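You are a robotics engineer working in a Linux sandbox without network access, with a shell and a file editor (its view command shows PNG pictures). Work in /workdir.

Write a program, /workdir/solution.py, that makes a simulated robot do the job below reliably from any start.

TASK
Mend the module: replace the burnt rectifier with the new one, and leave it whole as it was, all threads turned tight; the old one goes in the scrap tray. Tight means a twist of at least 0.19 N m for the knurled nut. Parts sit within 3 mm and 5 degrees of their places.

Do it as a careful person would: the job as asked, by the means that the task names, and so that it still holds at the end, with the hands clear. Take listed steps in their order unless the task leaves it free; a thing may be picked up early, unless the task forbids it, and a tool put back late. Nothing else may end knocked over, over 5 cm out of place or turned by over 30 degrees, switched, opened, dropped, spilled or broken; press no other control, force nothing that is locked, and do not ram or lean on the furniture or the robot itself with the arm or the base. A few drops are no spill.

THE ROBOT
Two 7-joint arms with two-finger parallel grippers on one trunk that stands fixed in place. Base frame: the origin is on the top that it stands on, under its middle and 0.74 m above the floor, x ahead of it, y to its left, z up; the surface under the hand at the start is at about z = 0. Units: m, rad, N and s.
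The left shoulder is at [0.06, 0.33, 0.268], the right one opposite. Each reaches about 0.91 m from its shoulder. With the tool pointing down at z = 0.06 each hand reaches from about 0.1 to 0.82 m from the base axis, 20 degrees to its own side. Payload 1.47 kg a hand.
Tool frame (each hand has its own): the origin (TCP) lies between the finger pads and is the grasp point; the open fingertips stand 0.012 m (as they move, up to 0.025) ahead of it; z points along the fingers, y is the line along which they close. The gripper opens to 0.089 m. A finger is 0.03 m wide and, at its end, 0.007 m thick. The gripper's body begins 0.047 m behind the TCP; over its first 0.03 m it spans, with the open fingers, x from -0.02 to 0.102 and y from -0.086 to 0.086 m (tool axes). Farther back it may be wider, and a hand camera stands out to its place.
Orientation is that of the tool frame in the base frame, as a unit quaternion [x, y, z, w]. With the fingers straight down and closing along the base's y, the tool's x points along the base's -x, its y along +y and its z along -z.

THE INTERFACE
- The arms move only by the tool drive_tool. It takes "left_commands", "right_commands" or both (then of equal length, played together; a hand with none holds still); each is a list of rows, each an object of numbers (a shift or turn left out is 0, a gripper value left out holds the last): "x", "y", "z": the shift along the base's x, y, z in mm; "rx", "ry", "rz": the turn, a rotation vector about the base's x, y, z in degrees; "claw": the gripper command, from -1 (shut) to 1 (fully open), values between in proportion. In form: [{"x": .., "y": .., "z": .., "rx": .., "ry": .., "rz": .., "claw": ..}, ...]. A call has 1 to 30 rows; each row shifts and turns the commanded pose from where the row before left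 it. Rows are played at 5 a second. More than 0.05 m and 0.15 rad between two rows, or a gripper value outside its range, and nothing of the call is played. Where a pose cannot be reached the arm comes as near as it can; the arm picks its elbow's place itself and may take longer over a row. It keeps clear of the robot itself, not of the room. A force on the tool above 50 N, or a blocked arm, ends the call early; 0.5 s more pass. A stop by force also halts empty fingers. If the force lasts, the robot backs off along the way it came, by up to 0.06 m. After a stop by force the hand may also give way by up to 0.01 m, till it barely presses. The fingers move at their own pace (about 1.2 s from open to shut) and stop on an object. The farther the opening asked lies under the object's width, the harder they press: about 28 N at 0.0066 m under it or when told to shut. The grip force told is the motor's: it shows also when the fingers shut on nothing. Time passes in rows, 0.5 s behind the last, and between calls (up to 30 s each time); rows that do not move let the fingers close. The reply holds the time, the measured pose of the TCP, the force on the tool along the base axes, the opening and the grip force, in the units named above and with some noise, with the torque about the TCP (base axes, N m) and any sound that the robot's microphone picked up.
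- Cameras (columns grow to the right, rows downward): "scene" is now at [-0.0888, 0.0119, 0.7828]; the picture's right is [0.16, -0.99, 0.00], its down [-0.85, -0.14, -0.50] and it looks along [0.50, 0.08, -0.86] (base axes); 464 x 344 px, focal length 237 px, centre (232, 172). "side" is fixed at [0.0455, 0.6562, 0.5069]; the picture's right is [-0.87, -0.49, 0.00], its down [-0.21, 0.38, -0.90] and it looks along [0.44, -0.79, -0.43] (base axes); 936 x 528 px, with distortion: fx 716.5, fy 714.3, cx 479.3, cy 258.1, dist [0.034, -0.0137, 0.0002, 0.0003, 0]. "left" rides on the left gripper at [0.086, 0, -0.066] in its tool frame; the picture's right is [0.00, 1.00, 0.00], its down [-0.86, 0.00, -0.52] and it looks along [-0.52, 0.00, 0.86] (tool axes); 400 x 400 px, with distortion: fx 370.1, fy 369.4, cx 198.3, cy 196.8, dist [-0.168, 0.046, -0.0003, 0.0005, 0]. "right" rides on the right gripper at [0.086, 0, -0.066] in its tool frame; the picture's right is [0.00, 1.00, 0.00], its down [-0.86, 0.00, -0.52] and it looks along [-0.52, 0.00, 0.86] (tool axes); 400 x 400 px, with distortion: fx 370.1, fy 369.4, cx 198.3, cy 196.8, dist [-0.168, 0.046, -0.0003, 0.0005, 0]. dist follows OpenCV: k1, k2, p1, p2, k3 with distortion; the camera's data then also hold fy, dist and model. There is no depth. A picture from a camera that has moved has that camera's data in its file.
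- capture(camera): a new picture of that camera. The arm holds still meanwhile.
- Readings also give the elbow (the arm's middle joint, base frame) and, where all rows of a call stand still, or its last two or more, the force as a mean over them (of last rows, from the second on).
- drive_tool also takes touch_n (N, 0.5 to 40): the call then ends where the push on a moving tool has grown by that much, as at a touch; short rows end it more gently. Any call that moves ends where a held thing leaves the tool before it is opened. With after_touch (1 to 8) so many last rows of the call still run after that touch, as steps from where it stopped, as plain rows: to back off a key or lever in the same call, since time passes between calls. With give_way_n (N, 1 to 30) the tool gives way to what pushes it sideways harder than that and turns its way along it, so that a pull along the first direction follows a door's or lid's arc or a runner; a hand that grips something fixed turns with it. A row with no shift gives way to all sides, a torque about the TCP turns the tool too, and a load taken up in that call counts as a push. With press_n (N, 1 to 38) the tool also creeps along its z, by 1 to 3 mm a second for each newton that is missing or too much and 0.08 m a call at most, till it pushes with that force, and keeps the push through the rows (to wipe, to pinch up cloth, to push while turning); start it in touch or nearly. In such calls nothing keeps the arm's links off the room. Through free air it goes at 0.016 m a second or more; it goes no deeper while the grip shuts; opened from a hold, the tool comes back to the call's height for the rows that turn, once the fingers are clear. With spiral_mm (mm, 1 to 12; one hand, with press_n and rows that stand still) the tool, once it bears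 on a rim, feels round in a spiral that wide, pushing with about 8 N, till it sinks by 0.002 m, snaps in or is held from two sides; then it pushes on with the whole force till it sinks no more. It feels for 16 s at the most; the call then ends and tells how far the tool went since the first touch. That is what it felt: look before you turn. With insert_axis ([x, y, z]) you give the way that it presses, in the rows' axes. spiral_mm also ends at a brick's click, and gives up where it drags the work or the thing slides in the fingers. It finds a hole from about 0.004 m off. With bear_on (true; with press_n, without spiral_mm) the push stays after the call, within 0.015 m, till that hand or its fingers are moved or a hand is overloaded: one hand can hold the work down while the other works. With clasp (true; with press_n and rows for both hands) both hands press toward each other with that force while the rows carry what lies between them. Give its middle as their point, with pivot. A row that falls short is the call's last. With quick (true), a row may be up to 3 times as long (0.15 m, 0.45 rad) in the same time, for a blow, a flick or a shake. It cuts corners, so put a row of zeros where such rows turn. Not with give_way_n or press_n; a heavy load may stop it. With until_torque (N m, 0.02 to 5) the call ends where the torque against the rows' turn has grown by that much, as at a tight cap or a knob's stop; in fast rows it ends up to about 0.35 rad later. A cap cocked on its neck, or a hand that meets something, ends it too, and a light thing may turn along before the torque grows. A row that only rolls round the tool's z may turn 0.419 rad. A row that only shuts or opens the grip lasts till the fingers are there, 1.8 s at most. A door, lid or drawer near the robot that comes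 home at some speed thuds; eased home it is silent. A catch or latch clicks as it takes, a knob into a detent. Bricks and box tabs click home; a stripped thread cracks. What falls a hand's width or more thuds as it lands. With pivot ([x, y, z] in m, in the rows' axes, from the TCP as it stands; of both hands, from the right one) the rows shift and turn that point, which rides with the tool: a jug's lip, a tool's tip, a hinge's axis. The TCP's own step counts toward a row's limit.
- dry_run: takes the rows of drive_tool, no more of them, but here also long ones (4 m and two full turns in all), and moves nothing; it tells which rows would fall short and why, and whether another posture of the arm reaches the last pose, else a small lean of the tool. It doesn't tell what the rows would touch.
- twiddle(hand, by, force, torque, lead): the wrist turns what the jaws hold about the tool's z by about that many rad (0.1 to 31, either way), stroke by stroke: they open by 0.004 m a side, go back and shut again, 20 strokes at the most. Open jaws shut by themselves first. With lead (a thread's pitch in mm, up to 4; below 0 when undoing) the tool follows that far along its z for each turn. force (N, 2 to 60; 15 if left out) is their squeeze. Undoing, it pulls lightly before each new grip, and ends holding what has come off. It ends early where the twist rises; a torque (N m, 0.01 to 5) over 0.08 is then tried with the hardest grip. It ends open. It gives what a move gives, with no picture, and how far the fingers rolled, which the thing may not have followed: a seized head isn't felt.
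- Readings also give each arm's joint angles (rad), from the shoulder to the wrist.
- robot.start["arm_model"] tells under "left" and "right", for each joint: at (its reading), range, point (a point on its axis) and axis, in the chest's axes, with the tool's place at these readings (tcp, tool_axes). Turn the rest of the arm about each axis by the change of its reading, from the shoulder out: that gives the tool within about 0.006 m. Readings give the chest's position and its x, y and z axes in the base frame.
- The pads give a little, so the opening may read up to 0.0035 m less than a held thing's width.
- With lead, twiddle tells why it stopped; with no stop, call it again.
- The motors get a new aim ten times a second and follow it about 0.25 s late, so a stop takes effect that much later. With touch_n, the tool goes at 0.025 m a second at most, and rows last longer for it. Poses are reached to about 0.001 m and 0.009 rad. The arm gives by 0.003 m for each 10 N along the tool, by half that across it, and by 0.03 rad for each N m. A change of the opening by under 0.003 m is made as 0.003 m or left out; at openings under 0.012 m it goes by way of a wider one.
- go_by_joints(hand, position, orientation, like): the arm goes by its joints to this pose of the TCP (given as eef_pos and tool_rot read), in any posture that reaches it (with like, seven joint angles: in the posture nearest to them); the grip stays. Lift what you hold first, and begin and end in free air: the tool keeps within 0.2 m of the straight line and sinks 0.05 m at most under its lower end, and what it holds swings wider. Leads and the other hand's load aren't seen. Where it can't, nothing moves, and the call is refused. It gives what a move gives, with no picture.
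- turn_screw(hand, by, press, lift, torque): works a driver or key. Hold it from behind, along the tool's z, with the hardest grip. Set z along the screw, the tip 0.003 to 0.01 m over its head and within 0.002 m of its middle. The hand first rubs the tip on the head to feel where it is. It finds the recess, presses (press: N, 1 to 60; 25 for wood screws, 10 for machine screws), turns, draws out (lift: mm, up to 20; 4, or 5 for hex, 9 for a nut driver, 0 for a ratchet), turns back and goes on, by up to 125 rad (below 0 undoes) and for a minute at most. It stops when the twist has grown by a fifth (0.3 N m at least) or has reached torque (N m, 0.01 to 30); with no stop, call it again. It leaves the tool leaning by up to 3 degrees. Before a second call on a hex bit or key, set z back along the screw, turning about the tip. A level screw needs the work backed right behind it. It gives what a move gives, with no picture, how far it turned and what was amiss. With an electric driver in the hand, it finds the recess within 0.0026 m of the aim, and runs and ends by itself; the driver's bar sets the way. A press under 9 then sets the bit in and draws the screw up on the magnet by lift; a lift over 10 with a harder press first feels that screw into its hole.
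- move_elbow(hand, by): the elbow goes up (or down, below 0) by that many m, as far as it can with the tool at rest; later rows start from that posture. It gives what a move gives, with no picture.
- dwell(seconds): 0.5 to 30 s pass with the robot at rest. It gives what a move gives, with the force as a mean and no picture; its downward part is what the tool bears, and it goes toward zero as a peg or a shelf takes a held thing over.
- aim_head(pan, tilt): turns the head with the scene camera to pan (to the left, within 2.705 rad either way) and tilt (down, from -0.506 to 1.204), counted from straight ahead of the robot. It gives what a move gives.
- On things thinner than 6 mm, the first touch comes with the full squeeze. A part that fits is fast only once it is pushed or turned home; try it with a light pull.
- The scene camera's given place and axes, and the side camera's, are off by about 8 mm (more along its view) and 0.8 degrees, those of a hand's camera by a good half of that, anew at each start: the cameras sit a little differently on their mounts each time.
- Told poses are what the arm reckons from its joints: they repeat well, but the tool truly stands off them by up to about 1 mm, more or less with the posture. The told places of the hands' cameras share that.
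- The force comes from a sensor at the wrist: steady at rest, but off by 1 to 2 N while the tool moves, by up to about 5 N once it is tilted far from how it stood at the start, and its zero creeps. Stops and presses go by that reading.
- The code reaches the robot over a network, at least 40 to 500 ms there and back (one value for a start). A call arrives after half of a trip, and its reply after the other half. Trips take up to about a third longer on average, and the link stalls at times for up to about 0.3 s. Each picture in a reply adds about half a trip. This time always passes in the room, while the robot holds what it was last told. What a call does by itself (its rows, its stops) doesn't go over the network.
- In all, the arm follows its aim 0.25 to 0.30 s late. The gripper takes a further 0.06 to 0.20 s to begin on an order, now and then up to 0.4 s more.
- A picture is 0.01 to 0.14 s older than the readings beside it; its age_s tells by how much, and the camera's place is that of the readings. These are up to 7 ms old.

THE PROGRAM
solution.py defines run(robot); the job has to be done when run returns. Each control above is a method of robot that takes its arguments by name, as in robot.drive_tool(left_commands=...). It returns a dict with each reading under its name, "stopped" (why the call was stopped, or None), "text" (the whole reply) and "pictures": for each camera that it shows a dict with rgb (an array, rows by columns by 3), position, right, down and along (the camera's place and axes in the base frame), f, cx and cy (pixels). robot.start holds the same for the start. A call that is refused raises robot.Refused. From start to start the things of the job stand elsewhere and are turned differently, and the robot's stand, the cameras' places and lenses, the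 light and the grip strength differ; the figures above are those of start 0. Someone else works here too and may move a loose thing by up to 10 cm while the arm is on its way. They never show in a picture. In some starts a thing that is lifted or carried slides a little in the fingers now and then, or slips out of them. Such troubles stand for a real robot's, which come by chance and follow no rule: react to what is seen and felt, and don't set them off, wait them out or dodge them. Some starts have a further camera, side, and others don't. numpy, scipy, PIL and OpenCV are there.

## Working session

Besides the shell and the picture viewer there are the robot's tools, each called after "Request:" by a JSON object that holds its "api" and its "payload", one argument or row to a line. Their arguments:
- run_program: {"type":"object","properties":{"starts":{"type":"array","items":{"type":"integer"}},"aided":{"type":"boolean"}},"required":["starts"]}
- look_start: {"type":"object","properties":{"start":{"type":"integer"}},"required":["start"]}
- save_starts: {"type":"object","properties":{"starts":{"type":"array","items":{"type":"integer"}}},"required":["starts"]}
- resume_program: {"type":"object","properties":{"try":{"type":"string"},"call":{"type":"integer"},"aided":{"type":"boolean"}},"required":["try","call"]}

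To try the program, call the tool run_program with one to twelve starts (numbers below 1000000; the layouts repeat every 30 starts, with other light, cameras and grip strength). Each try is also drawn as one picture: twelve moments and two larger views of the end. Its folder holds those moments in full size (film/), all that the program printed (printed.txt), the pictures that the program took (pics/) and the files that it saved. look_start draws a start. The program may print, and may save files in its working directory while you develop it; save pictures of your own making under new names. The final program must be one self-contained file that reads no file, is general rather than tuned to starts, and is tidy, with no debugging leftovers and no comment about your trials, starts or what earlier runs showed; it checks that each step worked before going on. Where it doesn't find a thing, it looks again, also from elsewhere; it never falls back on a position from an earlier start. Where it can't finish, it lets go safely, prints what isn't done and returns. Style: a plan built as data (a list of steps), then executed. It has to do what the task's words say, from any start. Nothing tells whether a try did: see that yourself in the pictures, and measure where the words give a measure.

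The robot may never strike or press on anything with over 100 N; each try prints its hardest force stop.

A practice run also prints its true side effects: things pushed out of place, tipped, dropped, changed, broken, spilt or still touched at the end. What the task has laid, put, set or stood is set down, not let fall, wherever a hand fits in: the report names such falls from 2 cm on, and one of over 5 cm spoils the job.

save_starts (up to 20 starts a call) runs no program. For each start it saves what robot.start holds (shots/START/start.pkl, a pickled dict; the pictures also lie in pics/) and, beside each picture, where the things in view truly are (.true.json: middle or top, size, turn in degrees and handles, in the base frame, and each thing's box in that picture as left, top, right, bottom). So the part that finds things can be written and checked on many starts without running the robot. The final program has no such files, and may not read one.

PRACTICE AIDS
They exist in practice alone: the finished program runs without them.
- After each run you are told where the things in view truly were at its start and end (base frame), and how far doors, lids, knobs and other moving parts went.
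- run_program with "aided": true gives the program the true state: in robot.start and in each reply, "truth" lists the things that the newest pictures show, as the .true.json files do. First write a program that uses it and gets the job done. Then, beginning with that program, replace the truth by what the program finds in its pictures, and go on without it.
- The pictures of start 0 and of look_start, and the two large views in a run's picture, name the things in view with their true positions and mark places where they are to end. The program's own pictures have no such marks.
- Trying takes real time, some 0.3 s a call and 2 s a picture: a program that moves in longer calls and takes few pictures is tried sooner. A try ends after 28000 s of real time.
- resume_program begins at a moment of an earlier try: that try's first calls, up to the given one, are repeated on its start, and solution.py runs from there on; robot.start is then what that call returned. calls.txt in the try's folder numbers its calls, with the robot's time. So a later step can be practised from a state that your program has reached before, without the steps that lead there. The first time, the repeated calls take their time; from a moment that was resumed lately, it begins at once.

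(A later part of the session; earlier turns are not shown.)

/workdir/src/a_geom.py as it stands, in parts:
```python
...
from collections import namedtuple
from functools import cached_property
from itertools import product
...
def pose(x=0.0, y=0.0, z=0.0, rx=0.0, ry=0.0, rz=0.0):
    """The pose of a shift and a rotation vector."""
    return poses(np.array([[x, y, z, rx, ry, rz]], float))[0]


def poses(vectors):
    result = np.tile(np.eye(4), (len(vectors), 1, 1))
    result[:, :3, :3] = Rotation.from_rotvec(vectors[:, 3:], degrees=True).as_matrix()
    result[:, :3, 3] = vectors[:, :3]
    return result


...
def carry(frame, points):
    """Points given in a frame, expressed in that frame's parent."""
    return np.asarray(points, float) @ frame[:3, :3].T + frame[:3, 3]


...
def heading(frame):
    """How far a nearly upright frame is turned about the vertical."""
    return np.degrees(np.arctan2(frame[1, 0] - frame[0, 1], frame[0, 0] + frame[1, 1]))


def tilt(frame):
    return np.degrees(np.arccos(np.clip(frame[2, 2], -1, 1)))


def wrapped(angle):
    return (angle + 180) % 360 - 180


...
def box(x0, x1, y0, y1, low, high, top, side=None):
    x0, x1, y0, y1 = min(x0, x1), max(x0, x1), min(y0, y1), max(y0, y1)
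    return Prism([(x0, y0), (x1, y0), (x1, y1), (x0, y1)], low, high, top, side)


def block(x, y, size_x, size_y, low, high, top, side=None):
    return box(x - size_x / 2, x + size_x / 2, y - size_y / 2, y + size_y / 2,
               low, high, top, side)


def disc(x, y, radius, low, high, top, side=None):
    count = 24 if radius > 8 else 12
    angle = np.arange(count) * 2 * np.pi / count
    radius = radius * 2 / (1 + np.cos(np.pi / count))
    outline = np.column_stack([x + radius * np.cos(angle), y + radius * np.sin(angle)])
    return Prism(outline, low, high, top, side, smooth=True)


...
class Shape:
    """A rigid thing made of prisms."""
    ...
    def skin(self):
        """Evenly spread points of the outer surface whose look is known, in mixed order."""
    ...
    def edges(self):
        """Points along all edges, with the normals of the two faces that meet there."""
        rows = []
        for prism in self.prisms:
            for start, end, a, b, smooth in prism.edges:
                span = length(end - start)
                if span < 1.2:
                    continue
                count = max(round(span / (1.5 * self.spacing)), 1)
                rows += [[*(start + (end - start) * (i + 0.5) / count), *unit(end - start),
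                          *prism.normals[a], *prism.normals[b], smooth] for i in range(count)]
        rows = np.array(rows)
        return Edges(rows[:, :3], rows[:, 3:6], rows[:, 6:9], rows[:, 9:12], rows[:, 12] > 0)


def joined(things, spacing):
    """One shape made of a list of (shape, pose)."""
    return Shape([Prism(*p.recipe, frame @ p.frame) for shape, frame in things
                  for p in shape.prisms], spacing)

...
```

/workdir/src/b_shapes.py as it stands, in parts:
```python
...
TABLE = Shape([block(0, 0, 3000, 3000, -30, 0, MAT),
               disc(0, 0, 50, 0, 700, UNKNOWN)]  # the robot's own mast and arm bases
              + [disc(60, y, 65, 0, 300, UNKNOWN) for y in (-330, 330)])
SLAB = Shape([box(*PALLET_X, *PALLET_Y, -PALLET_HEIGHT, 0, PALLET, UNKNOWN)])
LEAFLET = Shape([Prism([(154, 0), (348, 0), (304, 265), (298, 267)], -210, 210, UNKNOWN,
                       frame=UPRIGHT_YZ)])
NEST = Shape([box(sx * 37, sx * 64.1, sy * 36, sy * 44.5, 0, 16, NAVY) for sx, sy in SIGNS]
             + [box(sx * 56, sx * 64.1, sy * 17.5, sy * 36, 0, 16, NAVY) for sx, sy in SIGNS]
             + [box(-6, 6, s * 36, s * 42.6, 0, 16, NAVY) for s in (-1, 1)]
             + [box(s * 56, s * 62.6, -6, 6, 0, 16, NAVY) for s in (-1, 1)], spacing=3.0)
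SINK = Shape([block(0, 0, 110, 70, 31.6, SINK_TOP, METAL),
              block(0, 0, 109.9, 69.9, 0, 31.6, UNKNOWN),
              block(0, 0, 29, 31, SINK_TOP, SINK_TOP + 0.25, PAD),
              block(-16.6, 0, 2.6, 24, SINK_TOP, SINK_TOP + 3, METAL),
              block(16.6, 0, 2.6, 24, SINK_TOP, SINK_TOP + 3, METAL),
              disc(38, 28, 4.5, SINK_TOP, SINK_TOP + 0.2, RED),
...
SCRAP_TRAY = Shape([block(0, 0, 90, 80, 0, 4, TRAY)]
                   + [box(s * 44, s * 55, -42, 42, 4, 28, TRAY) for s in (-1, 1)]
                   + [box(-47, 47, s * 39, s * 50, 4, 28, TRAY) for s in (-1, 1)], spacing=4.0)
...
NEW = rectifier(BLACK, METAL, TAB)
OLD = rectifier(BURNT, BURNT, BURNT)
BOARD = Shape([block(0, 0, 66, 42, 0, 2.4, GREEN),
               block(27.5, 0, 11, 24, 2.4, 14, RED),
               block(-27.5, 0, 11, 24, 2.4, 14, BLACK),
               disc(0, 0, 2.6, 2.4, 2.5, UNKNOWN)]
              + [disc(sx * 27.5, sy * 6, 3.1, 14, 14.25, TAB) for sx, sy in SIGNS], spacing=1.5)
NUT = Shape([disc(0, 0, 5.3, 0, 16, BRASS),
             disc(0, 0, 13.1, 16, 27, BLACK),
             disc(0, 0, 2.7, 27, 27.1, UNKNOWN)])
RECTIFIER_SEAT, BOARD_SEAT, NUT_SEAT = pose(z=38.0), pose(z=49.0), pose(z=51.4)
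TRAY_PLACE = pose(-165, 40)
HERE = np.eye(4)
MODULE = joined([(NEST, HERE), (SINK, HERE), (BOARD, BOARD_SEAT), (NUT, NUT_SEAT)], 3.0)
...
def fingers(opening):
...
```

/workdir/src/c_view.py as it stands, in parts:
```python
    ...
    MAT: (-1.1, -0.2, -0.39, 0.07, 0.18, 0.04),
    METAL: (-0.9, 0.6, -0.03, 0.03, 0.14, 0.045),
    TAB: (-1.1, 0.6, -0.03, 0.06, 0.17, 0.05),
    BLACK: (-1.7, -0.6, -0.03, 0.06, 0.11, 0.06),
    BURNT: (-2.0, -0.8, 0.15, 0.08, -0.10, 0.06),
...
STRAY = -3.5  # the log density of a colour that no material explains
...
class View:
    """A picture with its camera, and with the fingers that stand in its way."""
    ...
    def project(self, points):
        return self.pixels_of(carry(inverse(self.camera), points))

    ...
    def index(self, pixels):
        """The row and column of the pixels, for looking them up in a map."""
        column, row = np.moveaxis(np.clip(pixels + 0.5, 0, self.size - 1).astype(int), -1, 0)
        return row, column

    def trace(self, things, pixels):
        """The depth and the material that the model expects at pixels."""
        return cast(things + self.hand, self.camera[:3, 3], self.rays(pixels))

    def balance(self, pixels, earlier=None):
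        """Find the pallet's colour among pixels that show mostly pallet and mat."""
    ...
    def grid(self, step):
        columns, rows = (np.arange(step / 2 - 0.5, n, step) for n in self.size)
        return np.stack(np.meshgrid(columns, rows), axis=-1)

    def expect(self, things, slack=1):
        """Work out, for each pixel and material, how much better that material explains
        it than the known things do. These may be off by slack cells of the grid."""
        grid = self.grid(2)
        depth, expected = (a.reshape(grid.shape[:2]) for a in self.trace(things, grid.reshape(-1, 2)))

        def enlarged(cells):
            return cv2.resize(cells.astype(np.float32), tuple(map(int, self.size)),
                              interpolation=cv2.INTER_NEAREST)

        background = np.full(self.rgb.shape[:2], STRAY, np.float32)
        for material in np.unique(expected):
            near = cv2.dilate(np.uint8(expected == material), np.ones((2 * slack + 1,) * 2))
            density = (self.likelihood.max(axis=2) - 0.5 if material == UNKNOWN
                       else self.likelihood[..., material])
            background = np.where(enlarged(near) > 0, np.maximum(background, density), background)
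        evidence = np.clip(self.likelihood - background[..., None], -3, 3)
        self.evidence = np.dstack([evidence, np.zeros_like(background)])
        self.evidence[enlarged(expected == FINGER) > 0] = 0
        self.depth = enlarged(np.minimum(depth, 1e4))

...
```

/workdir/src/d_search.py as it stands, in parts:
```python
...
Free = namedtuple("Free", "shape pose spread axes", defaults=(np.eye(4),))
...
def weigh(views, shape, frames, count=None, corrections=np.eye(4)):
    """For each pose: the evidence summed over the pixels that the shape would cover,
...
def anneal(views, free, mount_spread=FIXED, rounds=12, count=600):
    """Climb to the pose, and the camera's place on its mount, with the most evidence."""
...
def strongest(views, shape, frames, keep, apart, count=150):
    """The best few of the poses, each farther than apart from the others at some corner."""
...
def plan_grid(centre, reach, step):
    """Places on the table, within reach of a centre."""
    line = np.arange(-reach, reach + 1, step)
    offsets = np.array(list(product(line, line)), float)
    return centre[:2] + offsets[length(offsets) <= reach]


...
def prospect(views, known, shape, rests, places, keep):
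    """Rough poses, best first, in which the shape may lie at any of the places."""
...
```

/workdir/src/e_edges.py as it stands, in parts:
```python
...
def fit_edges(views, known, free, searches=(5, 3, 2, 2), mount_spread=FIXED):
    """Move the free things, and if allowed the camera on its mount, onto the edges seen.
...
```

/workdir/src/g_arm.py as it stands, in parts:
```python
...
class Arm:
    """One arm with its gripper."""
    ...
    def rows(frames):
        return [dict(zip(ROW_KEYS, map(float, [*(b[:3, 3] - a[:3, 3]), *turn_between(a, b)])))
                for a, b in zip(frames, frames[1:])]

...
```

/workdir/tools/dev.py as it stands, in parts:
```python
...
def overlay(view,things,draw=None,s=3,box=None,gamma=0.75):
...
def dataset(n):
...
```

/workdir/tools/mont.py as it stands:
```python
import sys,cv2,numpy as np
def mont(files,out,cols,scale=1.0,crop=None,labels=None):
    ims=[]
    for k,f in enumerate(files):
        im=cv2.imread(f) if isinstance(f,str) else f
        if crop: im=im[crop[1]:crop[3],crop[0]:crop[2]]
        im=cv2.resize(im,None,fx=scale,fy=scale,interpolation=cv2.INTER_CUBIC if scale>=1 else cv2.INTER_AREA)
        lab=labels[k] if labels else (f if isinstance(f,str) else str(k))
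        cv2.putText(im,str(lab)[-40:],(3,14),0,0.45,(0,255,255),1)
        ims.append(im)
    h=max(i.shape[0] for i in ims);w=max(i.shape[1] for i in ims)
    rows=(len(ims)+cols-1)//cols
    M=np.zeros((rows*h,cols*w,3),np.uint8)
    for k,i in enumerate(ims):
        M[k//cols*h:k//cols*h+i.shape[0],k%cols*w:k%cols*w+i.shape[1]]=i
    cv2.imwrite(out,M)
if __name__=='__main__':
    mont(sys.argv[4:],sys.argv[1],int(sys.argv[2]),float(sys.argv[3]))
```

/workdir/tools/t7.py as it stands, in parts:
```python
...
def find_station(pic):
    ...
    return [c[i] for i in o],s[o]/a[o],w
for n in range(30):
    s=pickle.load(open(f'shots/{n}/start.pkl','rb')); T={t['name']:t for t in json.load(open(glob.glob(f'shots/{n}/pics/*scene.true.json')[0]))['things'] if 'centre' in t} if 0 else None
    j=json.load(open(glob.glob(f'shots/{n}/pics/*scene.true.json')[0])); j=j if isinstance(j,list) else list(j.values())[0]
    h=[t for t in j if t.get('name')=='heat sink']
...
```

```bash
cd /workdir && head -c 400 shots/3/pics/*scene.true.json; sed -i "s/j=j if isinstance(j,list) else list(j.values())\[0\]/j=j if isinstance(j,list) else [v for v in j.values() if isinstance(v,list) and v and isinstance(v[0],dict)][0]/" tools/t7.py && python3 tools/t7.py
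```

```text
{"time_s": 0.0, "things": [{"name": "new rectifier", "centre": [0.168, -0.05, 0.026], "size": [0.029, 0.029, 0.021], "yaw": 159.0, "tilt": 0, "foot_top_z": [0.015, 0.036], "box": [260, 199, 270, 209]}, {"name": "link board", "centre": [0.263, 0.03, 0.071], "size": [0.066, 0.042, 0.014], "yaw": -90.0, "tilt": 0, "foot_top_z": [0.064, 0.078], "box": [242, 168, 260, 181]}, {"name": "knurled nut", "ce1789 3807 1.5323822498321533
0 [-2. -6.] 0.8 [2.55 2.78 1.19 1.25] 2.5
1 [-5. -1.] 0.2 [2.38 1.86 2.65 1.78] 2.5
2 [  0. -14.] -0.9 [1.85 2.14 1.33 1.89] 2.6
3 [-7. -6.] 0.3 [2.54 1.69 1.68 1.16] 2.6
4 [-28.  13.] -0.1 [2.56 1.93 0.8  1.96] 2.6
5 [-14.   0.] 0.1 [2.3  1.53 2.59 1.14] 2.5
6 [44. 47.] -82.0 [1.89 0.97 1.12 0.59] 2.6
7 [-16.  -2.] -0.2 [2.37 2.41 1.58 1.57] 2.6
8 [-12.  19.] -0.6 [2.51 2.5  1.65 1.64] 2.7
9 [-6. -5.] -0.1 [2.54 1.67 0.86 1.19] 2.6
10 [  3. -21.] -0.1 [2.57 2.56 2.12 1.93] 2.7
11 [-13. -20.] -1.2 [2.44 2.22 2.7  1.  ] 2.6
12 [-9.  6.] -0.8 [2.42 2.73 1.33 0.78] 2.4
13 [-2.  7.] -0.9 [2.44 2.25 1.54 1.48] 2.6
14 [-5. 10.] -0.5 [2.14 2.14 1.57 0.38] 2.6
15 [-10.  25.] -0.5 [2.46 2.46 1.72 0.68] 2.6
16 [-6. -3.] 0.4 [2.46 1.64 2.41 1.47] 2.7
17 [-10.   4.] -0.0 [2.53 1.63 2.29 1.19] 2.6
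18 [-22.   5.] 0.7 [2.63 2.61 2.06 2.13] 2.6
19 [-133.   49.] 134.4 [1.08 1.1  1.18 0.38] 2.6
20 [-0. -2.] -0.7 [2.67 2.65 2.17 2.05] 2.5
21 [ 3. 17.] 1.4 [2.61 2.61 0.63 2.06] 2.5
22 [-353.  -11.] 96.2 [0.23 0.22 1.34 0.86] 2.5
23 [ 7. 10.] -0.2 [2.49 1.68 1.65 1.36] 2.5
24 [-13. -18.] 0.2 [2.53 2.51 2.25 1.15] 2.5
25 [-20.   4.] -0.5 [2.51 2.51 1.84 1.81] 2.4
26 [-3. 11.] -1.8 [2.36 2.45 1.88 1.93] 2.3
27 [-1.  2.] 0.4 [2.61 1.93 1.58 2.77] 2.2
28 [258. 664.] -70.8 [1.72 1.83 1.55 1.07] 2.2
29 [-158.   72.] 132.0 [0.63 0.77 1.94 2.32] 2.1
```

```bash
cd /workdir && python3 - <<'E'
s=open('tools/t7.py').read()
open('tools/t7lib.py','w').write(s[:s.index('for n in range(30)')])
E
cat > tools/t3.py <<'E'
exec(open('/workdir/tools/t7lib.py').read())
PAL=np.array([[140,170,170],[60,110,40],[200,200,200],[255,220,220],[30,30,30],[20,50,110],[0,0,255],[0,255,0],[0,200,255],[160,40,0],[230,230,255],[90,90,200],[70,70,70]],np.uint8)
ims=[]
for n in (6,19,22,28,29):
    s=pickle.load(open(f'shots/{n}/start.pkl','rb'))
    c,q,w=find_station(s['pictures']['scene']); print(n,w.pallet_colour)
    ims.append(w.rgb[...,::-1].astype(np.uint8).copy()); m=PAL[w.likelihood.argmax(2)]; m[w.likelihood.max(2)<=STRAY]=(255,0,255); ims.append(m)
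mont(ims,'view/a.png',4,1)
E
python3 tools/t3.py
```

```text
1789 3807 1.3545894622802734
6 [135.61223 137.21927 116.77478]
19 [131.65875 128.00658 108.80568]
22 [172.99251 166.02095 143.46564]
28 [109.176735 111.05929   98.18963 ]
29 [114.49861 116.578   101.58163]
```

View /workdir/view/a.png

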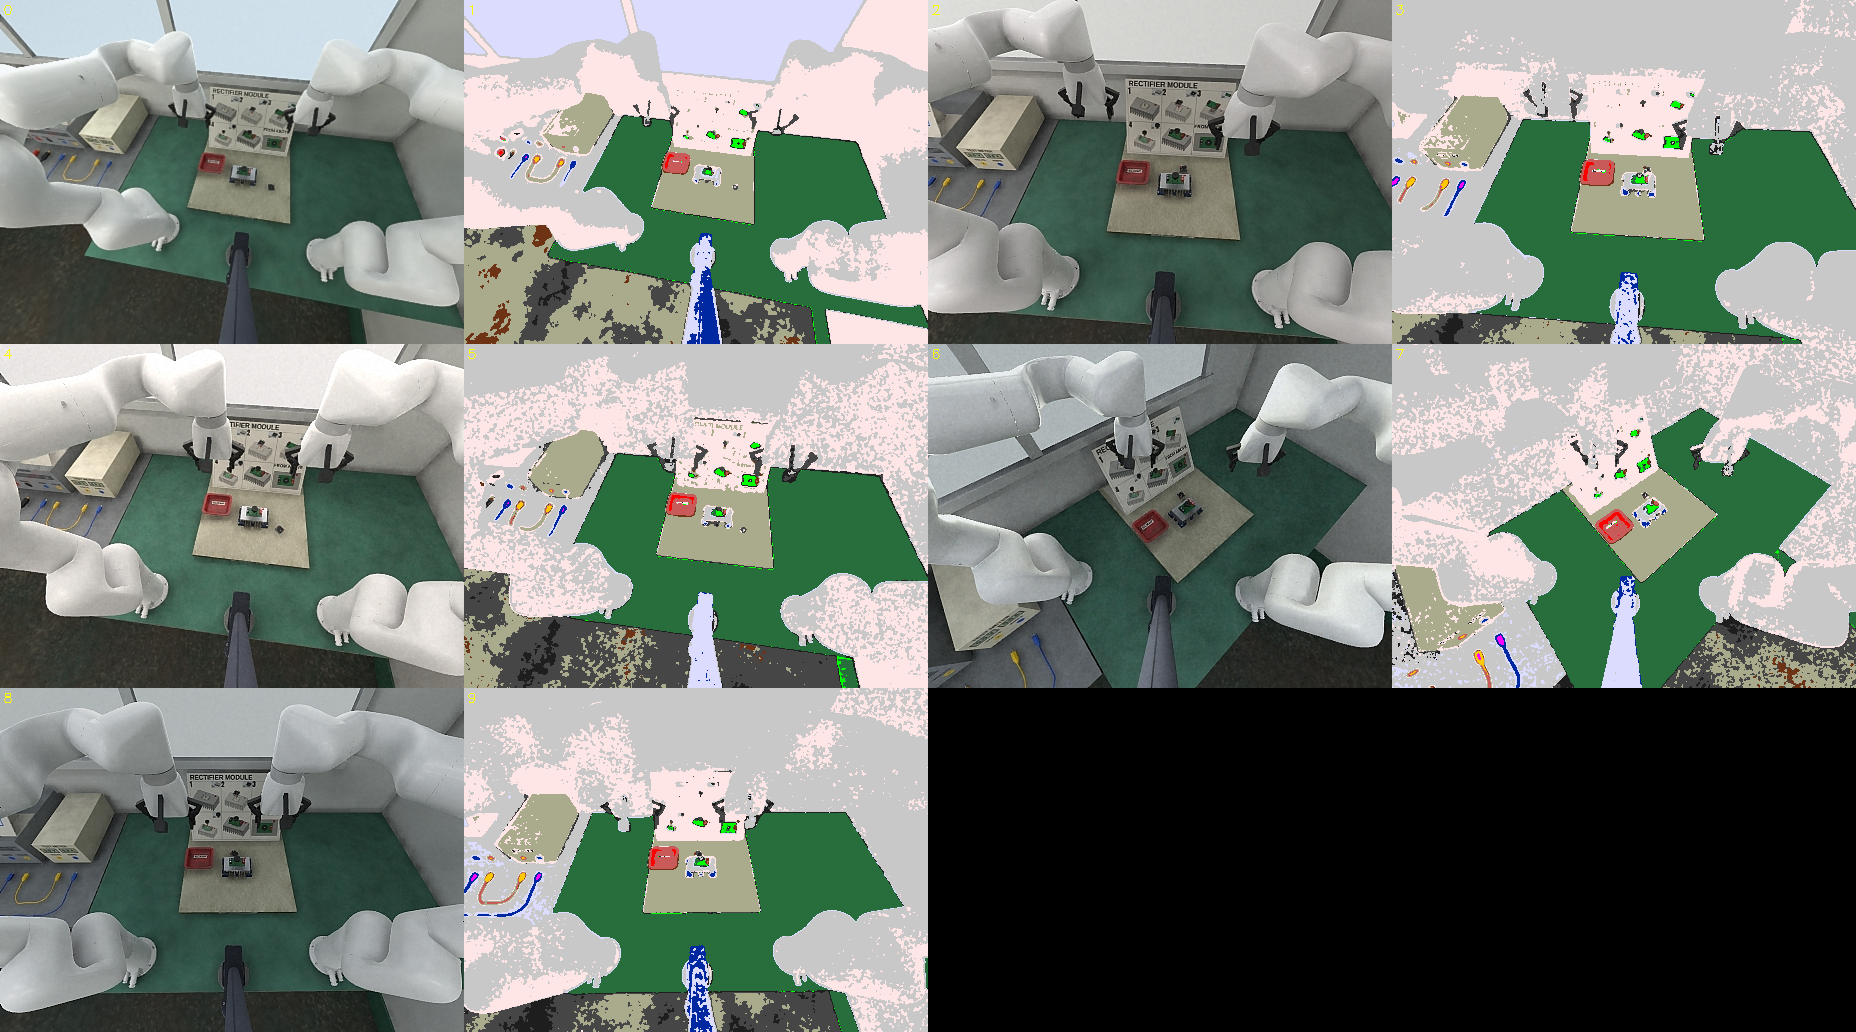

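```bash
cd /workdir && sed -i 's/disc(0, 0, 50, 0, 700, UNKNOWN)/disc(0, 0, 50, 0, 250, UNKNOWN)/' src/b_shapes.py && python3 tools/t7.py | awk '{printf "%s | ", $0} NR%2==0{print ""}'
```

```text
1789 3807 1.3527185916900635 | 0 [-1. -4.] 1.0 [2.84 2.21 1.82 1.96] 2.2 | 
1 [ 6. -7.] 3.1 [2.72 1.99 2.2  1.93] 2.1 | 2 [  4. -19.] -1.5 [2.83 2.19 2.14 1.99] 2.1 | 
3 [-3. -8.] 0.0 [2.82 2.82 1.98 2.23] 2.1 | 4 [-21.   4.] -0.4 [2.81 2.8  1.95 2.26] 2.2 | 
5 [-11.  -2.] -0.2 [2.81 2.25 2.25 1.83] 2.1 | 6 [-2.  1.] 2.7 [2.77 2.77 2.13 1.84] 2.0 | 
7 [-12.  -1.] 0.2 [2.83 2.29 2.23 1.96] 2.1 | 8 [-7.  8.] -0.5 [2.81 2.81 2.44 1.98] 2.2 | 
9 [-0. -7.] -0.0 [2.82 2.   2.28 2.14] 2.2 | 10 [ 13. -10.] -0.2 [2.81 1.98 2.33 2.23] 2.2 | 
11 [-11. -17.] -2.0 [2.79 2.27 2.25 1.82] 2.1 | 12 [-7.  7.] -0.7 [2.84 2.27 2.27 1.86] 2.1 | 
13 [7. 1.] -1.7 [2.86 2.2  2.04 2.01] 2.0 | 14 [-3.  8.] 0.0 [2.83 2.11 1.75 2.03] 2.0 | 
15 [-5. 24.] -0.5 [2.77 2.14 2.05 1.93] 2.0 | 16 [ 1. -3.] 0.3 [2.75 2.75 2.32 2.18] 2.1 | 
17 [-5.  1.] 0.6 [2.8  2.8  2.36 2.21] 2.0 | 18 [-20.   7.] 0.5 [2.78 1.95 2.3  2.21] 2.0 | 
19 [ 1. -9.] 0.3 [2.76 2.17 2.05 1.89] 2.1 | 20 [ 9. -2.] 0.5 [2.81 1.99 2.28 2.27] 2.0 | 
21 [10. 16.] 0.6 [2.81 2.06 2.02 2.1 ] 2.0 | 22 [ -7. -11.] -0.2 [2.78 2.16 2.06 2.03] 2.0 | 
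23 [16.  8.] 0.2 [2.81 1.97 2.38 2.19] 2.0 | 24 [-10. -11.] -0.7 [2.83 2.15 2.16 2.04] 2.0 | 
25 [-19.   1.] 0.1 [2.8  2.27 2.26 2.  ] 2.0 | 26 [2. 3.] 0.6 [2.86 1.99 2.09 2.13] 2.0 | 
27 [ 4. -2.] -0.2 [2.82 1.91 2.28 2.11] 2.1 | 28 [ 0. 11.] -0.4 [2.81 1.93 2.17 1.97] 2.0 | 
29 [-11.  -9.] -1.1 [2.82 2.08 2.07 1.95] 2.0 | 
```

```bash
cd /workdir && cat > tools/t8.py <<'E'
exec(open('/workdir/tools/t7lib.py').read())
C=pickle.load(open('view/calib.pkl','rb')); _,news=pickle.load(open('view/colrows.pkl','rb'))
MS=(3,3,8,.5,.5,.5)
REST=[pose(),pose(rx=90),pose(rx=-90),pose(ry=90),pose(ry=-90),pose(rx=180)]
def prep(w,known,ref,slack=1):
    g=w.grid(8).reshape(-1,2); _,m=w.trace(known,g); w.balance(g[m==PALLET],ref); w.expect(known,slack); return w.pallet_colour
def identify(views,known,shape,places,keep=5):
    c=prospect(views,known,shape,REST,places,keep)
    c=[anneal(views,Free(shape,f,(3,3,3,12,12,12)),rounds=10)[0] for f in c]
    s,a=weigh(views,shape,np.array(c)); return c[s.argmax()],s.max(),s.max()/a[s.argmax()]
for n in sys.argv[1:] or C:
    d=pickle.load(open(C[n]['file'],'rb')); t0=time.time()
    S=find_station(d['scene'])[0][0]
    V={v['tag']:View(v['pic'],HERE,[(fingers(v['opening']),v['tool'])]) for v in d['views']}
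    around=lambda S:[(TABLE,HERE),(SLAB,S),(LEAFLET,S),(SCRAP_TRAY,S@TRAY_PLACE)]
    ref=prep(V['m0'],around(S),None,8)
    fr=np.array([pose(*p,15,rz=heading(S)+a) for p in plan_grid(S[:3,3],60,6) for a in range(-12,13,4)])
    S=strongest([V['m0']],MODULE,fr,1,10,400)[0]
    M=[V[f'm{i}'] for i in range(5)]
    for w in M: ref=prep(w,around(S),ref,4)
    S,corr=anneal(M,Free(MODULE,S,(5,5,0,0,0,3)),MS,rounds=15)
    e0=corr[:3,3]-C[n]['corr'][:3,3]
    sp=(1,1,.3,0,0,1)
    free=[Free(SINK,S,sp),Free(NEST,S,sp),Free(BOARD,S@BOARD_SEAT,(1,1,.3,0,0,3)),Free(NUT,S@NUT_SEAT,(1,1,.3,0,0,0))]
    for w in V.values(): w.camera=w.camera@corr
    fit=fit_edges(M,around(S)+[(OLD,S@RECTIFIER_SEAT)],free,(8,5,3,2,2),MS)
    corr=corr@fit.correction
    for w in V.values(): w.camera=w.camera@fit.correction
    print(n,'mount',np.round(e0,1),np.round(corr[:3,3]-C[n]['corr'][:3,3],1),'sink',np.round(fit.poses[0][:3,3]-C[n]['poses'][0][:3,3],2),np.round(fit.support,2),round(time.time()-t0,1))
    S=fit.poses[1]; known=around(S)+list(zip((SINK,NEST,BOARD,NUT),fit.poses))
    T=d['truth']['new rectifier']; tc=1000*np.array(T['centre'])
    for tags,places in ((['s0'],plan_grid(S[:3,3],400,7)),(['s1'],plan_grid(S[:3,3],400,7)),(['n0','n1'],plan_grid(tc+[20,10,0],100,4)),(['n1','n2'],plan_grid(tc+[20,10,0],100,4))):
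        t0=time.time(); W=[V[t] for t in tags]
        for w in W: ref=prep(w,known,ref)
        f,s,q=identify(W,known,NEW,places)
        var=np.array([f@pose(rz=a) for a in (0,90,180,270)]); 
        ft=fit_edges(W,known,[Free(NEW,f,(2,2,2,5,5,5))]); f=ft.poses[0]
        var=np.array([f@pose(rz=a) for a in (0,90,180,270)]); sv=weigh(W,NEW,var)[0]; f=var[sv.argmax()]
        print('   ',tags,np.round(carry(f,[0,0,10.5])-tc,1),'yaw',round(wrapped(heading(f)-T['yaw']),1),'tilt',round(tilt(f),1),T['tilt'],'q %.2f sup %.2f'%(q,ft.support[0]),np.round(np.sort(sv)[::-1][:2]),round(time.time()-t0,1))
E
python3 tools/t8.py 1 25 15 20 28 4 62 7
```

```text
1789 3807 1.30802583694458
1 mount [-1.9  3.1  2.3] [-0.4  0.2  0. ] sink [-0.    0.05 -0.  ] [0.76 0.63 0.76 0.63] 4.1
    ['s0'] [-1.7  2.4 -9.2] yaw -4.9 tilt 30.5 34 q 1.81 sup 0.54 [1116.  985.] 0.9
    ['s1'] [ 2.5  0.1 -4.1] yaw -4.8 tilt 34.2 34 q 2.67 sup 0.71 [1699. 1662.] 0.6
    ['n0', 'n1'] [ 0.6  0.7 -0.3] yaw -4.6 tilt 34.6 34 q 2.36 sup 0.39 [11306. 11158.] 1.3
    ['n1', 'n2'] [0.7 0.7 0.1] yaw -4.4 tilt 34.3 34 q 2.21 sup 0.66 [9534. 9055.] 1.2
25 mount [-0.5  0.2  1.8] [-0.1 -0.   0.1] sink [0.03 0.   0.01] [0.74 0.62 0.79 0.68] 4.1
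    ['s0'] [ 2.2 -4.8  2.3] yaw -98.7 tilt 61.4 0 q 2.05 sup 0.24 [1185. 1130.] 0.6
    ['s1'] [ 1.1 -5.  -1.4] yaw -85.6 tilt 32.1 0 q 2.43 sup 0.45 [1480. 1406.] 0.6
    ['n0', 'n1'] [ 1.5 -0.4 -0.6] yaw 0.1 tilt 0.5 0 q 2.55 sup 0.61 [12582. 11559.] 1.3
    ['n1', 'n2'] [ 1.4 -0.3 -0.6] yaw 0.2 tilt 0.2 0 q 2.31 sup 0.58 [11438. 10201.] 1.3
15 mount [1.  2.  2.4] [0.3 0.2 0.1] sink [-0.02  0.03 -0.06] [0.71 0.5  0.69 0.6 ] 4.1
    ['s0'] [-0.8  1.5 -3.9] yaw 3.2 tilt 24.9 27 q 1.55 sup 0.40 [1065.  989.] 0.6
    ['s1'] [-1.2 -0.9 -0.5] yaw 6.2 tilt 26.0 27 q 2.66 sup 0.41 [1846. 1753.] 0.6
    ['n0', 'n1'] [ 0.   3.2 -9.4] yaw -30.0 tilt 162.4 27 q 2.07 sup 0.18 [9529. 9206.] 1.2
    ['n1', 'n2'] [-1.7  4.8 -5.9] yaw 161.4 tilt 41.3 27 q 1.74 sup 0.14 [6934. 6788.] 1.2
20 mount [-0.7  0.8  3.4] [-0.3  0.1  0. ] sink [0.01 0.03 0.  ] [0.71 0.54 0.71 0.56] 4.0
    ['s0'] [-0.9  1.9 -7.2] yaw 1.1 tilt 23.1 0 q 2.51 sup 0.37 [1424. 1298.] 0.6
    ['s1'] [2.8 5.1 3.7] yaw -6.6 tilt 65.9 0 q 2.33 sup 0.20 [1260. 1161.] 0.6
    ['n0', 'n1'] [-1.9  4.1  1.7] yaw 92.5 tilt 30.6 0 q 2.00 sup 0.23 [7232. 6979.] 1.2
    ['n1', 'n2'] [2.  1.3 3.9] yaw 0.1 tilt 20.0 0 q 1.86 sup 0.15 [7318. 6678.] 1.2
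28 mount [0.7 1.1 1.2] [ 0.2  0.3 -0. ] sink [-0.05  0.01 -0.01] [0.59 0.53 0.59 0.6 ] 4.0
    ['s0'] [-2.6  1.7 -8.3] yaw 0.6 tilt 3.4 0 q 2.54 sup 0.53 [1495. 1337.] 0.6
    ['s1'] [-0.  -0.9 -2.5] yaw -0.3 tilt 1.6 0 q 2.39 sup 0.60 [1506. 1364.] 0.7
    ['n0', 'n1'] [-0.2  0.1 -0.3] yaw 0.4 tilt 0.8 0 q 2.58 sup 0.64 [11509. 10966.] 1.3
    ['n1', 'n2'] [ -0.1   0.3 -10.4] yaw 29.8 tilt 178.4 0 q 2.61 sup 0.51 [11536. 11448.] 1.3
4 mount [0.4 2.7 2.3] [-0.1  0.3 -0. ] sink [-0.02  0.03  0.01] [0.74 0.54 0.74 0.59] 4.3
    ['s0'] [ 0.3  0.2 -0.4] yaw -1.7 tilt 15.6 0 q 2.55 sup 0.38 [1548. 1411.] 0.7
    ['s1'] [0.2 0.8 3.6] yaw 0.2 tilt 7.5 0 q 2.58 sup 0.44 [1490. 1479.] 0.7
    ['n0', 'n1'] [ 0.6  0.  -0.2] yaw -0.5 tilt 0.9 0 q 2.59 sup 0.52 [11722. 11008.] 1.4
    ['n1', 'n2'] [ 0.7  0.  -0.1] yaw -0.4 tilt 2.0 0 q 2.47 sup 0.45 [11511. 10508.] 1.4
62 mount [1.1 1.6 2.5] [0.3 0.1 0. ] sink [-0.03  0.   -0.  ] [0.72 0.56 0.73 0.58] 4.4
    ['s0'] [-3.1  2.1 -0.6] yaw -5.7 tilt 23.3 0 q 2.42 sup 0.29 [1478. 1425.] 0.7
    ['s1'] [-1.4 -3.7  0.1] yaw 4.0 tilt 25.6 0 q 2.54 sup 0.29 [1540. 1482.] 0.7
    ['n0', 'n1'] [-0.1 -0.3  0. ] yaw -0.3 tilt 0.9 0 q 2.63 sup 0.55 [12792. 11999.] 1.5
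    ['n1', 'n2'] [-0.3 -0.5 -0.4] yaw 0.1 tilt 1.2 0 q 2.55 sup 0.51 [11825. 11027.] 1.5
7 mount [-0.5  1.2  2.6] [-0.4  0.1  0.1] sink [-0.02  0.05 -0.03] [0.75 0.64 0.77 0.65] 4.4
    ['s0'] [ 0.1 -3.1  0.4] yaw 166.0 tilt 72.6 0 q 2.39 sup 0.27 [1287. 1047.] 0.7
    ['s1'] [-1.   1.   0.1] yaw -0.5 tilt 5.5 0 q 2.12 sup 0.36 [1253. 1232.] 0.7
    ['n0', 'n1'] [-1.2  0.8 -0.5] yaw -0.0 tilt 8.6 0 q 2.02 sup 0.32 [7355. 6515.] 1.3
    ['n1', 'n2'] [0.2 5.1 0.3] yaw -1.2 tilt 25.0 0 q 1.58 sup 0.17 [5842. 5589.] 1.3
```

```bash
cd /workdir && python3 - <<'E'
s=open('src/c_view.py').read()
s=s.replace("""        background = np.full(self.rgb.shape[:2], STRAY, np.float32)
""","""        best = self.likelihood.max(axis=2)
        background = np.maximum(best - 3, STRAY)
""")
s=s.replace("""            density = (self.likelihood.max(axis=2) - 0.5 if material == UNKNOWN
                       else self.likelihood[..., material])
""","""            density = best - 0.5 if material == UNKNOWN else self.likelihood[..., material]
""")
s=s.replace("np.clip(self.likelihood - background[..., None], -3, 3)","np.maximum(self.likelihood - background[..., None], -3)")
s=s.replace("BLACK: (-1.7, -0.6, -0.03, 0.06, 0.11, 0.06)","BLACK: (-1.6, -0.85, -0.03, 0.05, 0.12, 0.05)")
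s=s.replace("METAL: (-0.9, 0.6,","METAL: (-0.65, 0.6,")
open('src/c_view.py','w').write(s)
E
python3 tools/t8.py 1 25 15 20 28 4 62 7 | grep -v "'s"
cat > tools/t3.py <<'E'
exec(open('/workdir/tools/t7lib.py').read())
PAL=np.array([[140,170,170],[60,110,40],[200,200,200],[255,180,180],[30,30,30],[20,50,110],[0,0,255],[0,255,0],[0,200,255],[160,40,0],[230,230,255],[90,90,200],[90,70,70]],np.uint8)
ims=[]
for n in (7,20,15):
    d,V,things,S=dataset(n); ref=None
    for t in ('m0','n0','n1','n2'):
        w=V[t]; g=w.grid(8).reshape(-1,2); _,m=w.trace(things,g); w.balance(g[m==PALLET],ref); ref=w.pallet_colour
        if t=='m0': continue
        m=PAL[w.likelihood.argmax(2)]; m[w.likelihood.max(2)<=STRAY]=(255,0,255)
        ims+= [(255*(w.rgb[150:240,155:245,::-1]/255)**.7).astype(np.uint8),m[150:240,155:245]]
mont(ims,'view/a.png',6,3.5)
E
python3 tools/t3.py
```

```text
1789 3807 1.482964277267456
1 mount [-0.1 -0.5  1. ] [0. 0. 0.] sink [0.02 0.   0.03] [0.77 0.63 0.75 0.67] 4.7
    ['n0', 'n1'] [0.6 0.8 0. ] yaw -4.8 tilt 34.2 34 q 2.41 sup 0.76 [10446.  9031.] 1.4
    ['n1', 'n2'] [0.8 0.8 0.2] yaw -4.7 tilt 34.3 34 q 2.02 sup 0.67 [8936. 7909.] 1.4
25 mount [-0.8  0.5  1.1] [-0.1  0.   0.1] sink [0.03 0.   0.  ] [0.75 0.63 0.79 0.71] 4.6
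    ['n0', 'n1'] [ 1.6 -0.4 -0.5] yaw 0.2 tilt 0.6 0 q 2.30 sup 0.62 [11432. 10201.] 1.4
    ['n1', 'n2'] [ 1.3 -0.3 -0.6] yaw 0.2 tilt 0.1 0 q 2.04 sup 0.58 [10540.  8701.] 1.4
15 mount [-0.2  1.6  2.1] [-0.6  0.2  0.1] sink [ 0.02  0.08 -0.05] [0.72 0.5  0.66 0.62] 4.6
    ['n0', 'n1'] [-0.4 -0.6 -0.4] yaw 3.6 tilt 27.8 27 q 2.32 sup 0.66 [10150.  9635.] 1.4
    ['n1', 'n2'] [-0.5 -0.8 -0.1] yaw 3.3 tilt 27.2 27 q 1.87 sup 0.57 [8266. 7341.] 1.4
20 mount [-0.3 -0.1  2.2] [-0.2  0.  -0. ] sink [0.02 0.02 0.02] [0.72 0.54 0.72 0.59] 4.7
    ['n0', 'n1'] [-0.   0.8  0.3] yaw -0.6 tilt 0.8 0 q 1.65 sup 0.44 [6134. 5057.] 1.4
    ['n1', 'n2'] [-0.1  0.5 -0.2] yaw -0.4 tilt 1.6 0 q 1.55 sup 0.36 [6018. 5527.] 1.4
28 mount [0.2 1.  0. ] [-0.1  0.2 -0. ] sink [-0.04  0.03 -0.02] [0.59 0.52 0.61 0.6 ] 4.5
    ['n0', 'n1'] [-0.1  0.1 -0.3] yaw 0.6 tilt 0.6 0 q 2.37 sup 0.63 [10356.  9271.] 1.4
    ['n1', 'n2'] [-0.2  0.1 -0.3] yaw 0.2 tilt 0.5 0 q 2.28 sup 0.59 [10143.  9484.] 1.4
4 mount [-1.   2.2  1.9] [-0.4  0.2 -0. ] sink [-0.01  0.04  0.02] [0.75 0.53 0.74 0.62] 4.5
    ['n0', 'n1'] [ 0.7 -0.  -0.3] yaw -0.3 tilt 0.7 0 q 2.49 sup 0.56 [11039.  9725.] 1.4
    ['n1', 'n2'] [ 0.6 -0.  -0.1] yaw -0.3 tilt 1.9 0 q 2.37 sup 0.48 [10533.  9045.] 1.4
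62 mount [0.5 1.5 1.7] [0.  0.1 0. ] sink [-0.02  0.03 -0.  ] [0.74 0.55 0.73 0.6 ] 4.5
    ['n0', 'n1'] [-0.1 -0.3  0. ] yaw -0.2 tilt 0.8 0 q 2.49 sup 0.53 [11878. 10725.] 1.4
    ['n1', 'n2'] [-0.3 -0.5 -0.4] yaw 0.2 tilt 1.0 0 q 2.32 sup 0.49 [10929.  9585.] 1.5
7 mount [-1.2 -1.2  1.3] [-0.8 -0.   0.1] sink [ 0.01  0.06 -0.03] [0.76 0.64 0.77 0.71] 4.7
    ['n0', 'n1'] [-1.2  0.7 -0.3] yaw 0.9 tilt 0.7 0 q 1.80 sup 0.47 [6128. 5170.] 1.4
    ['n1', 'n2'] [-1.   0.6  0.5] yaw 1.0 tilt 2.4 0 q 1.39 sup 0.47 [5730. 4686.] 1.4
1789 3807 1.4770512580871582
```

View /workdir/view/a.png

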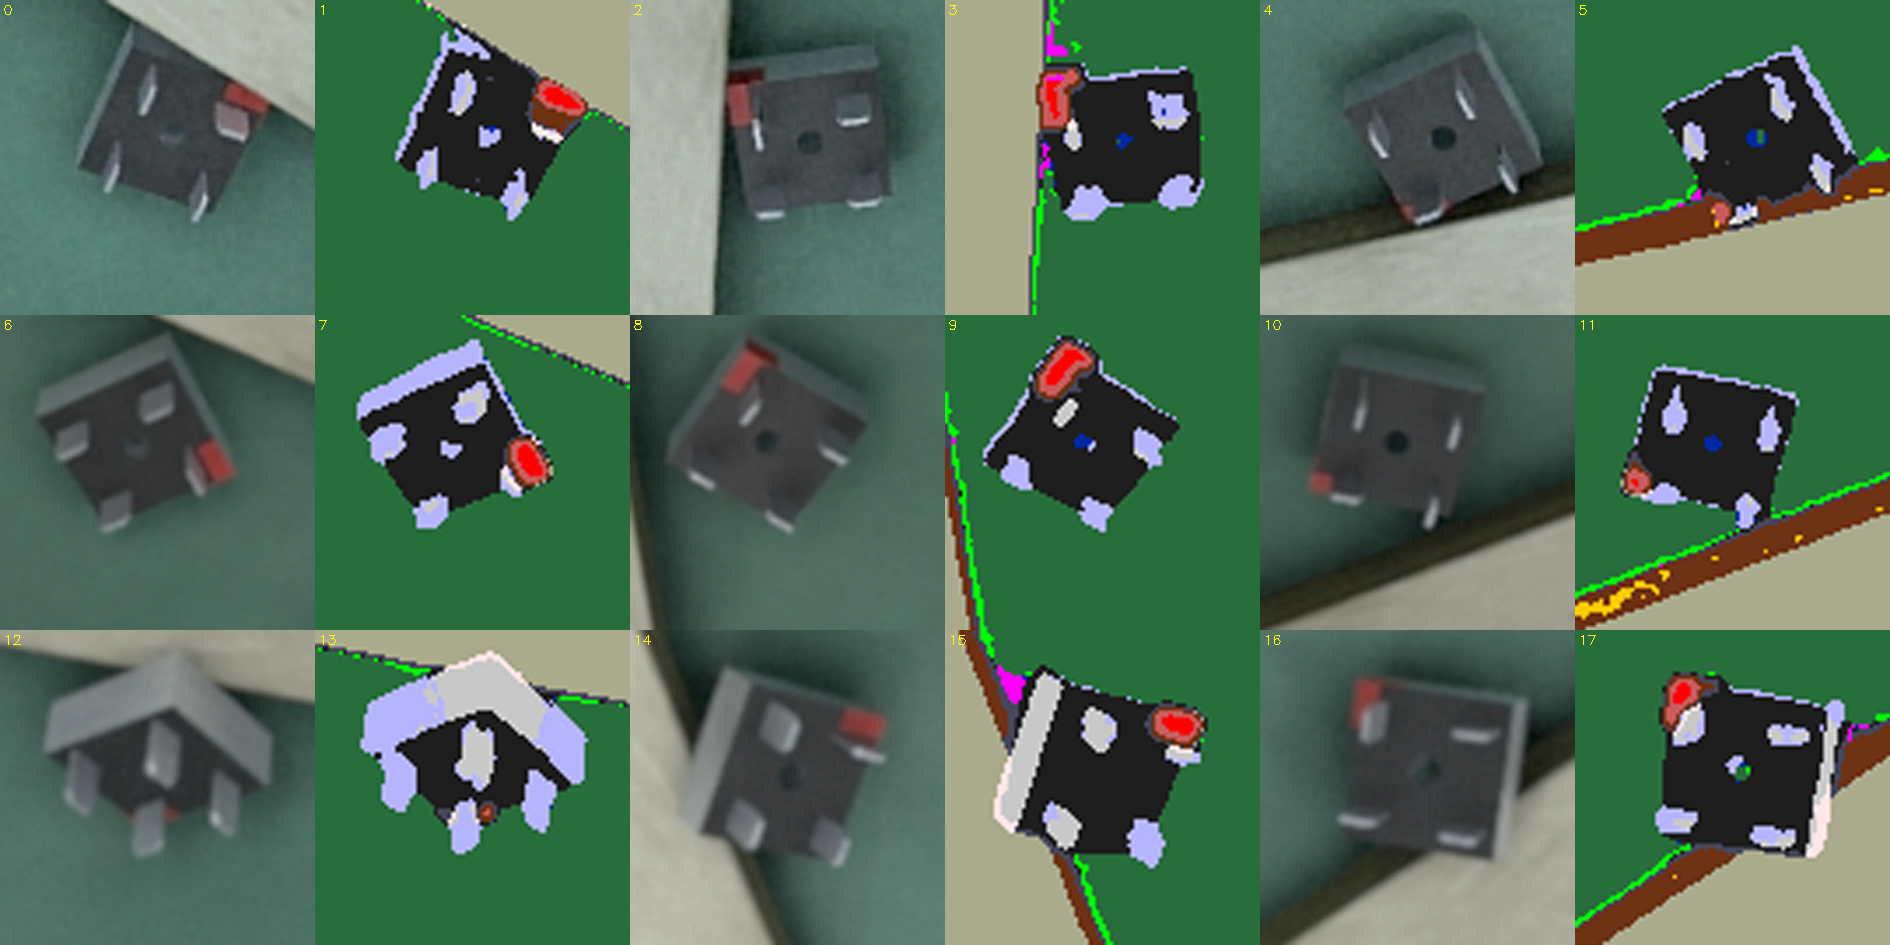

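```bash
cd /workdir && cat >> src/b_shapes.py <<'E'
@cache
def hand_points(opening):
    """Points all over the hand, its camera and the wrist, in the tool's frame."""
    body = Shape([block(0, 0, 40, opening + 84, -77, -47, FINGER),
                  box(0, 104, -25, 25, -100, -47, FINGER),
                  disc(0, 0, 50, -230, -77, FINGER)], spacing=12.0)
    return np.vstack([fingers(opening).hull_points, body.hull_points])


E
python3 - <<'E'
s=open('/workdir/src/a_geom.py').read()
s=s.replace("from functools import cached_property","from functools import cache, cached_property")
s=s.replace('''rows[:, 9:12], rows[:, 12] > 0)
''','''rows[:, 9:12], rows[:, 12] > 0)

    @cached_property
    def hull_points(self):
        """Enough points of the surface to tell what the shape would touch."""
        return np.vstack([self.corners, self.edges.points, self.skin.points[:500]])
''')
open('/workdir/src/a_geom.py','w').write(s)
E
cat > tools/t3.py <<'E'
exec(open('/workdir/tools/dev.py').read())
ims=[]
for n in range(30):
    s=pickle.load(open(f'shots/{n}/start.pkl','rb'))
    if 'side' not in s['pictures']: continue
    w=View(s['pictures']['side'])
    for h in ('left','right'):
        class R: start=s
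        a=Arm(R,h); c=w.project(a.tool[None,:3,3])[0]
        if not (130<c[0]<w.size[0]-130 and c[1]>150 and len(ims)<6): continue
        body = Shape([block(0, 0, 40, 89 + 84, -77, -47, FINGER), box(0, 104, -25, 25, -100, -47, FINGER), disc(0, 0, 50, -230, -77, FINGER)], spacing=2.0)
        f=fingers(88.9); f.spacing=2
        th=[(body,a.tool),(f,a.tool)]
        ims.append(overlay(w,th,s=2,box=(c[0]-150,c[1]-260,c[0]+150,c[1]+40))); print(n,h)
print(len(hand_points(45)))
mont(ims,'view/a.png',3,1)
E
python3 tools/t3.py
```

```text
0 left
2 right
5 right
6 right
8 left
10 left
1764
```

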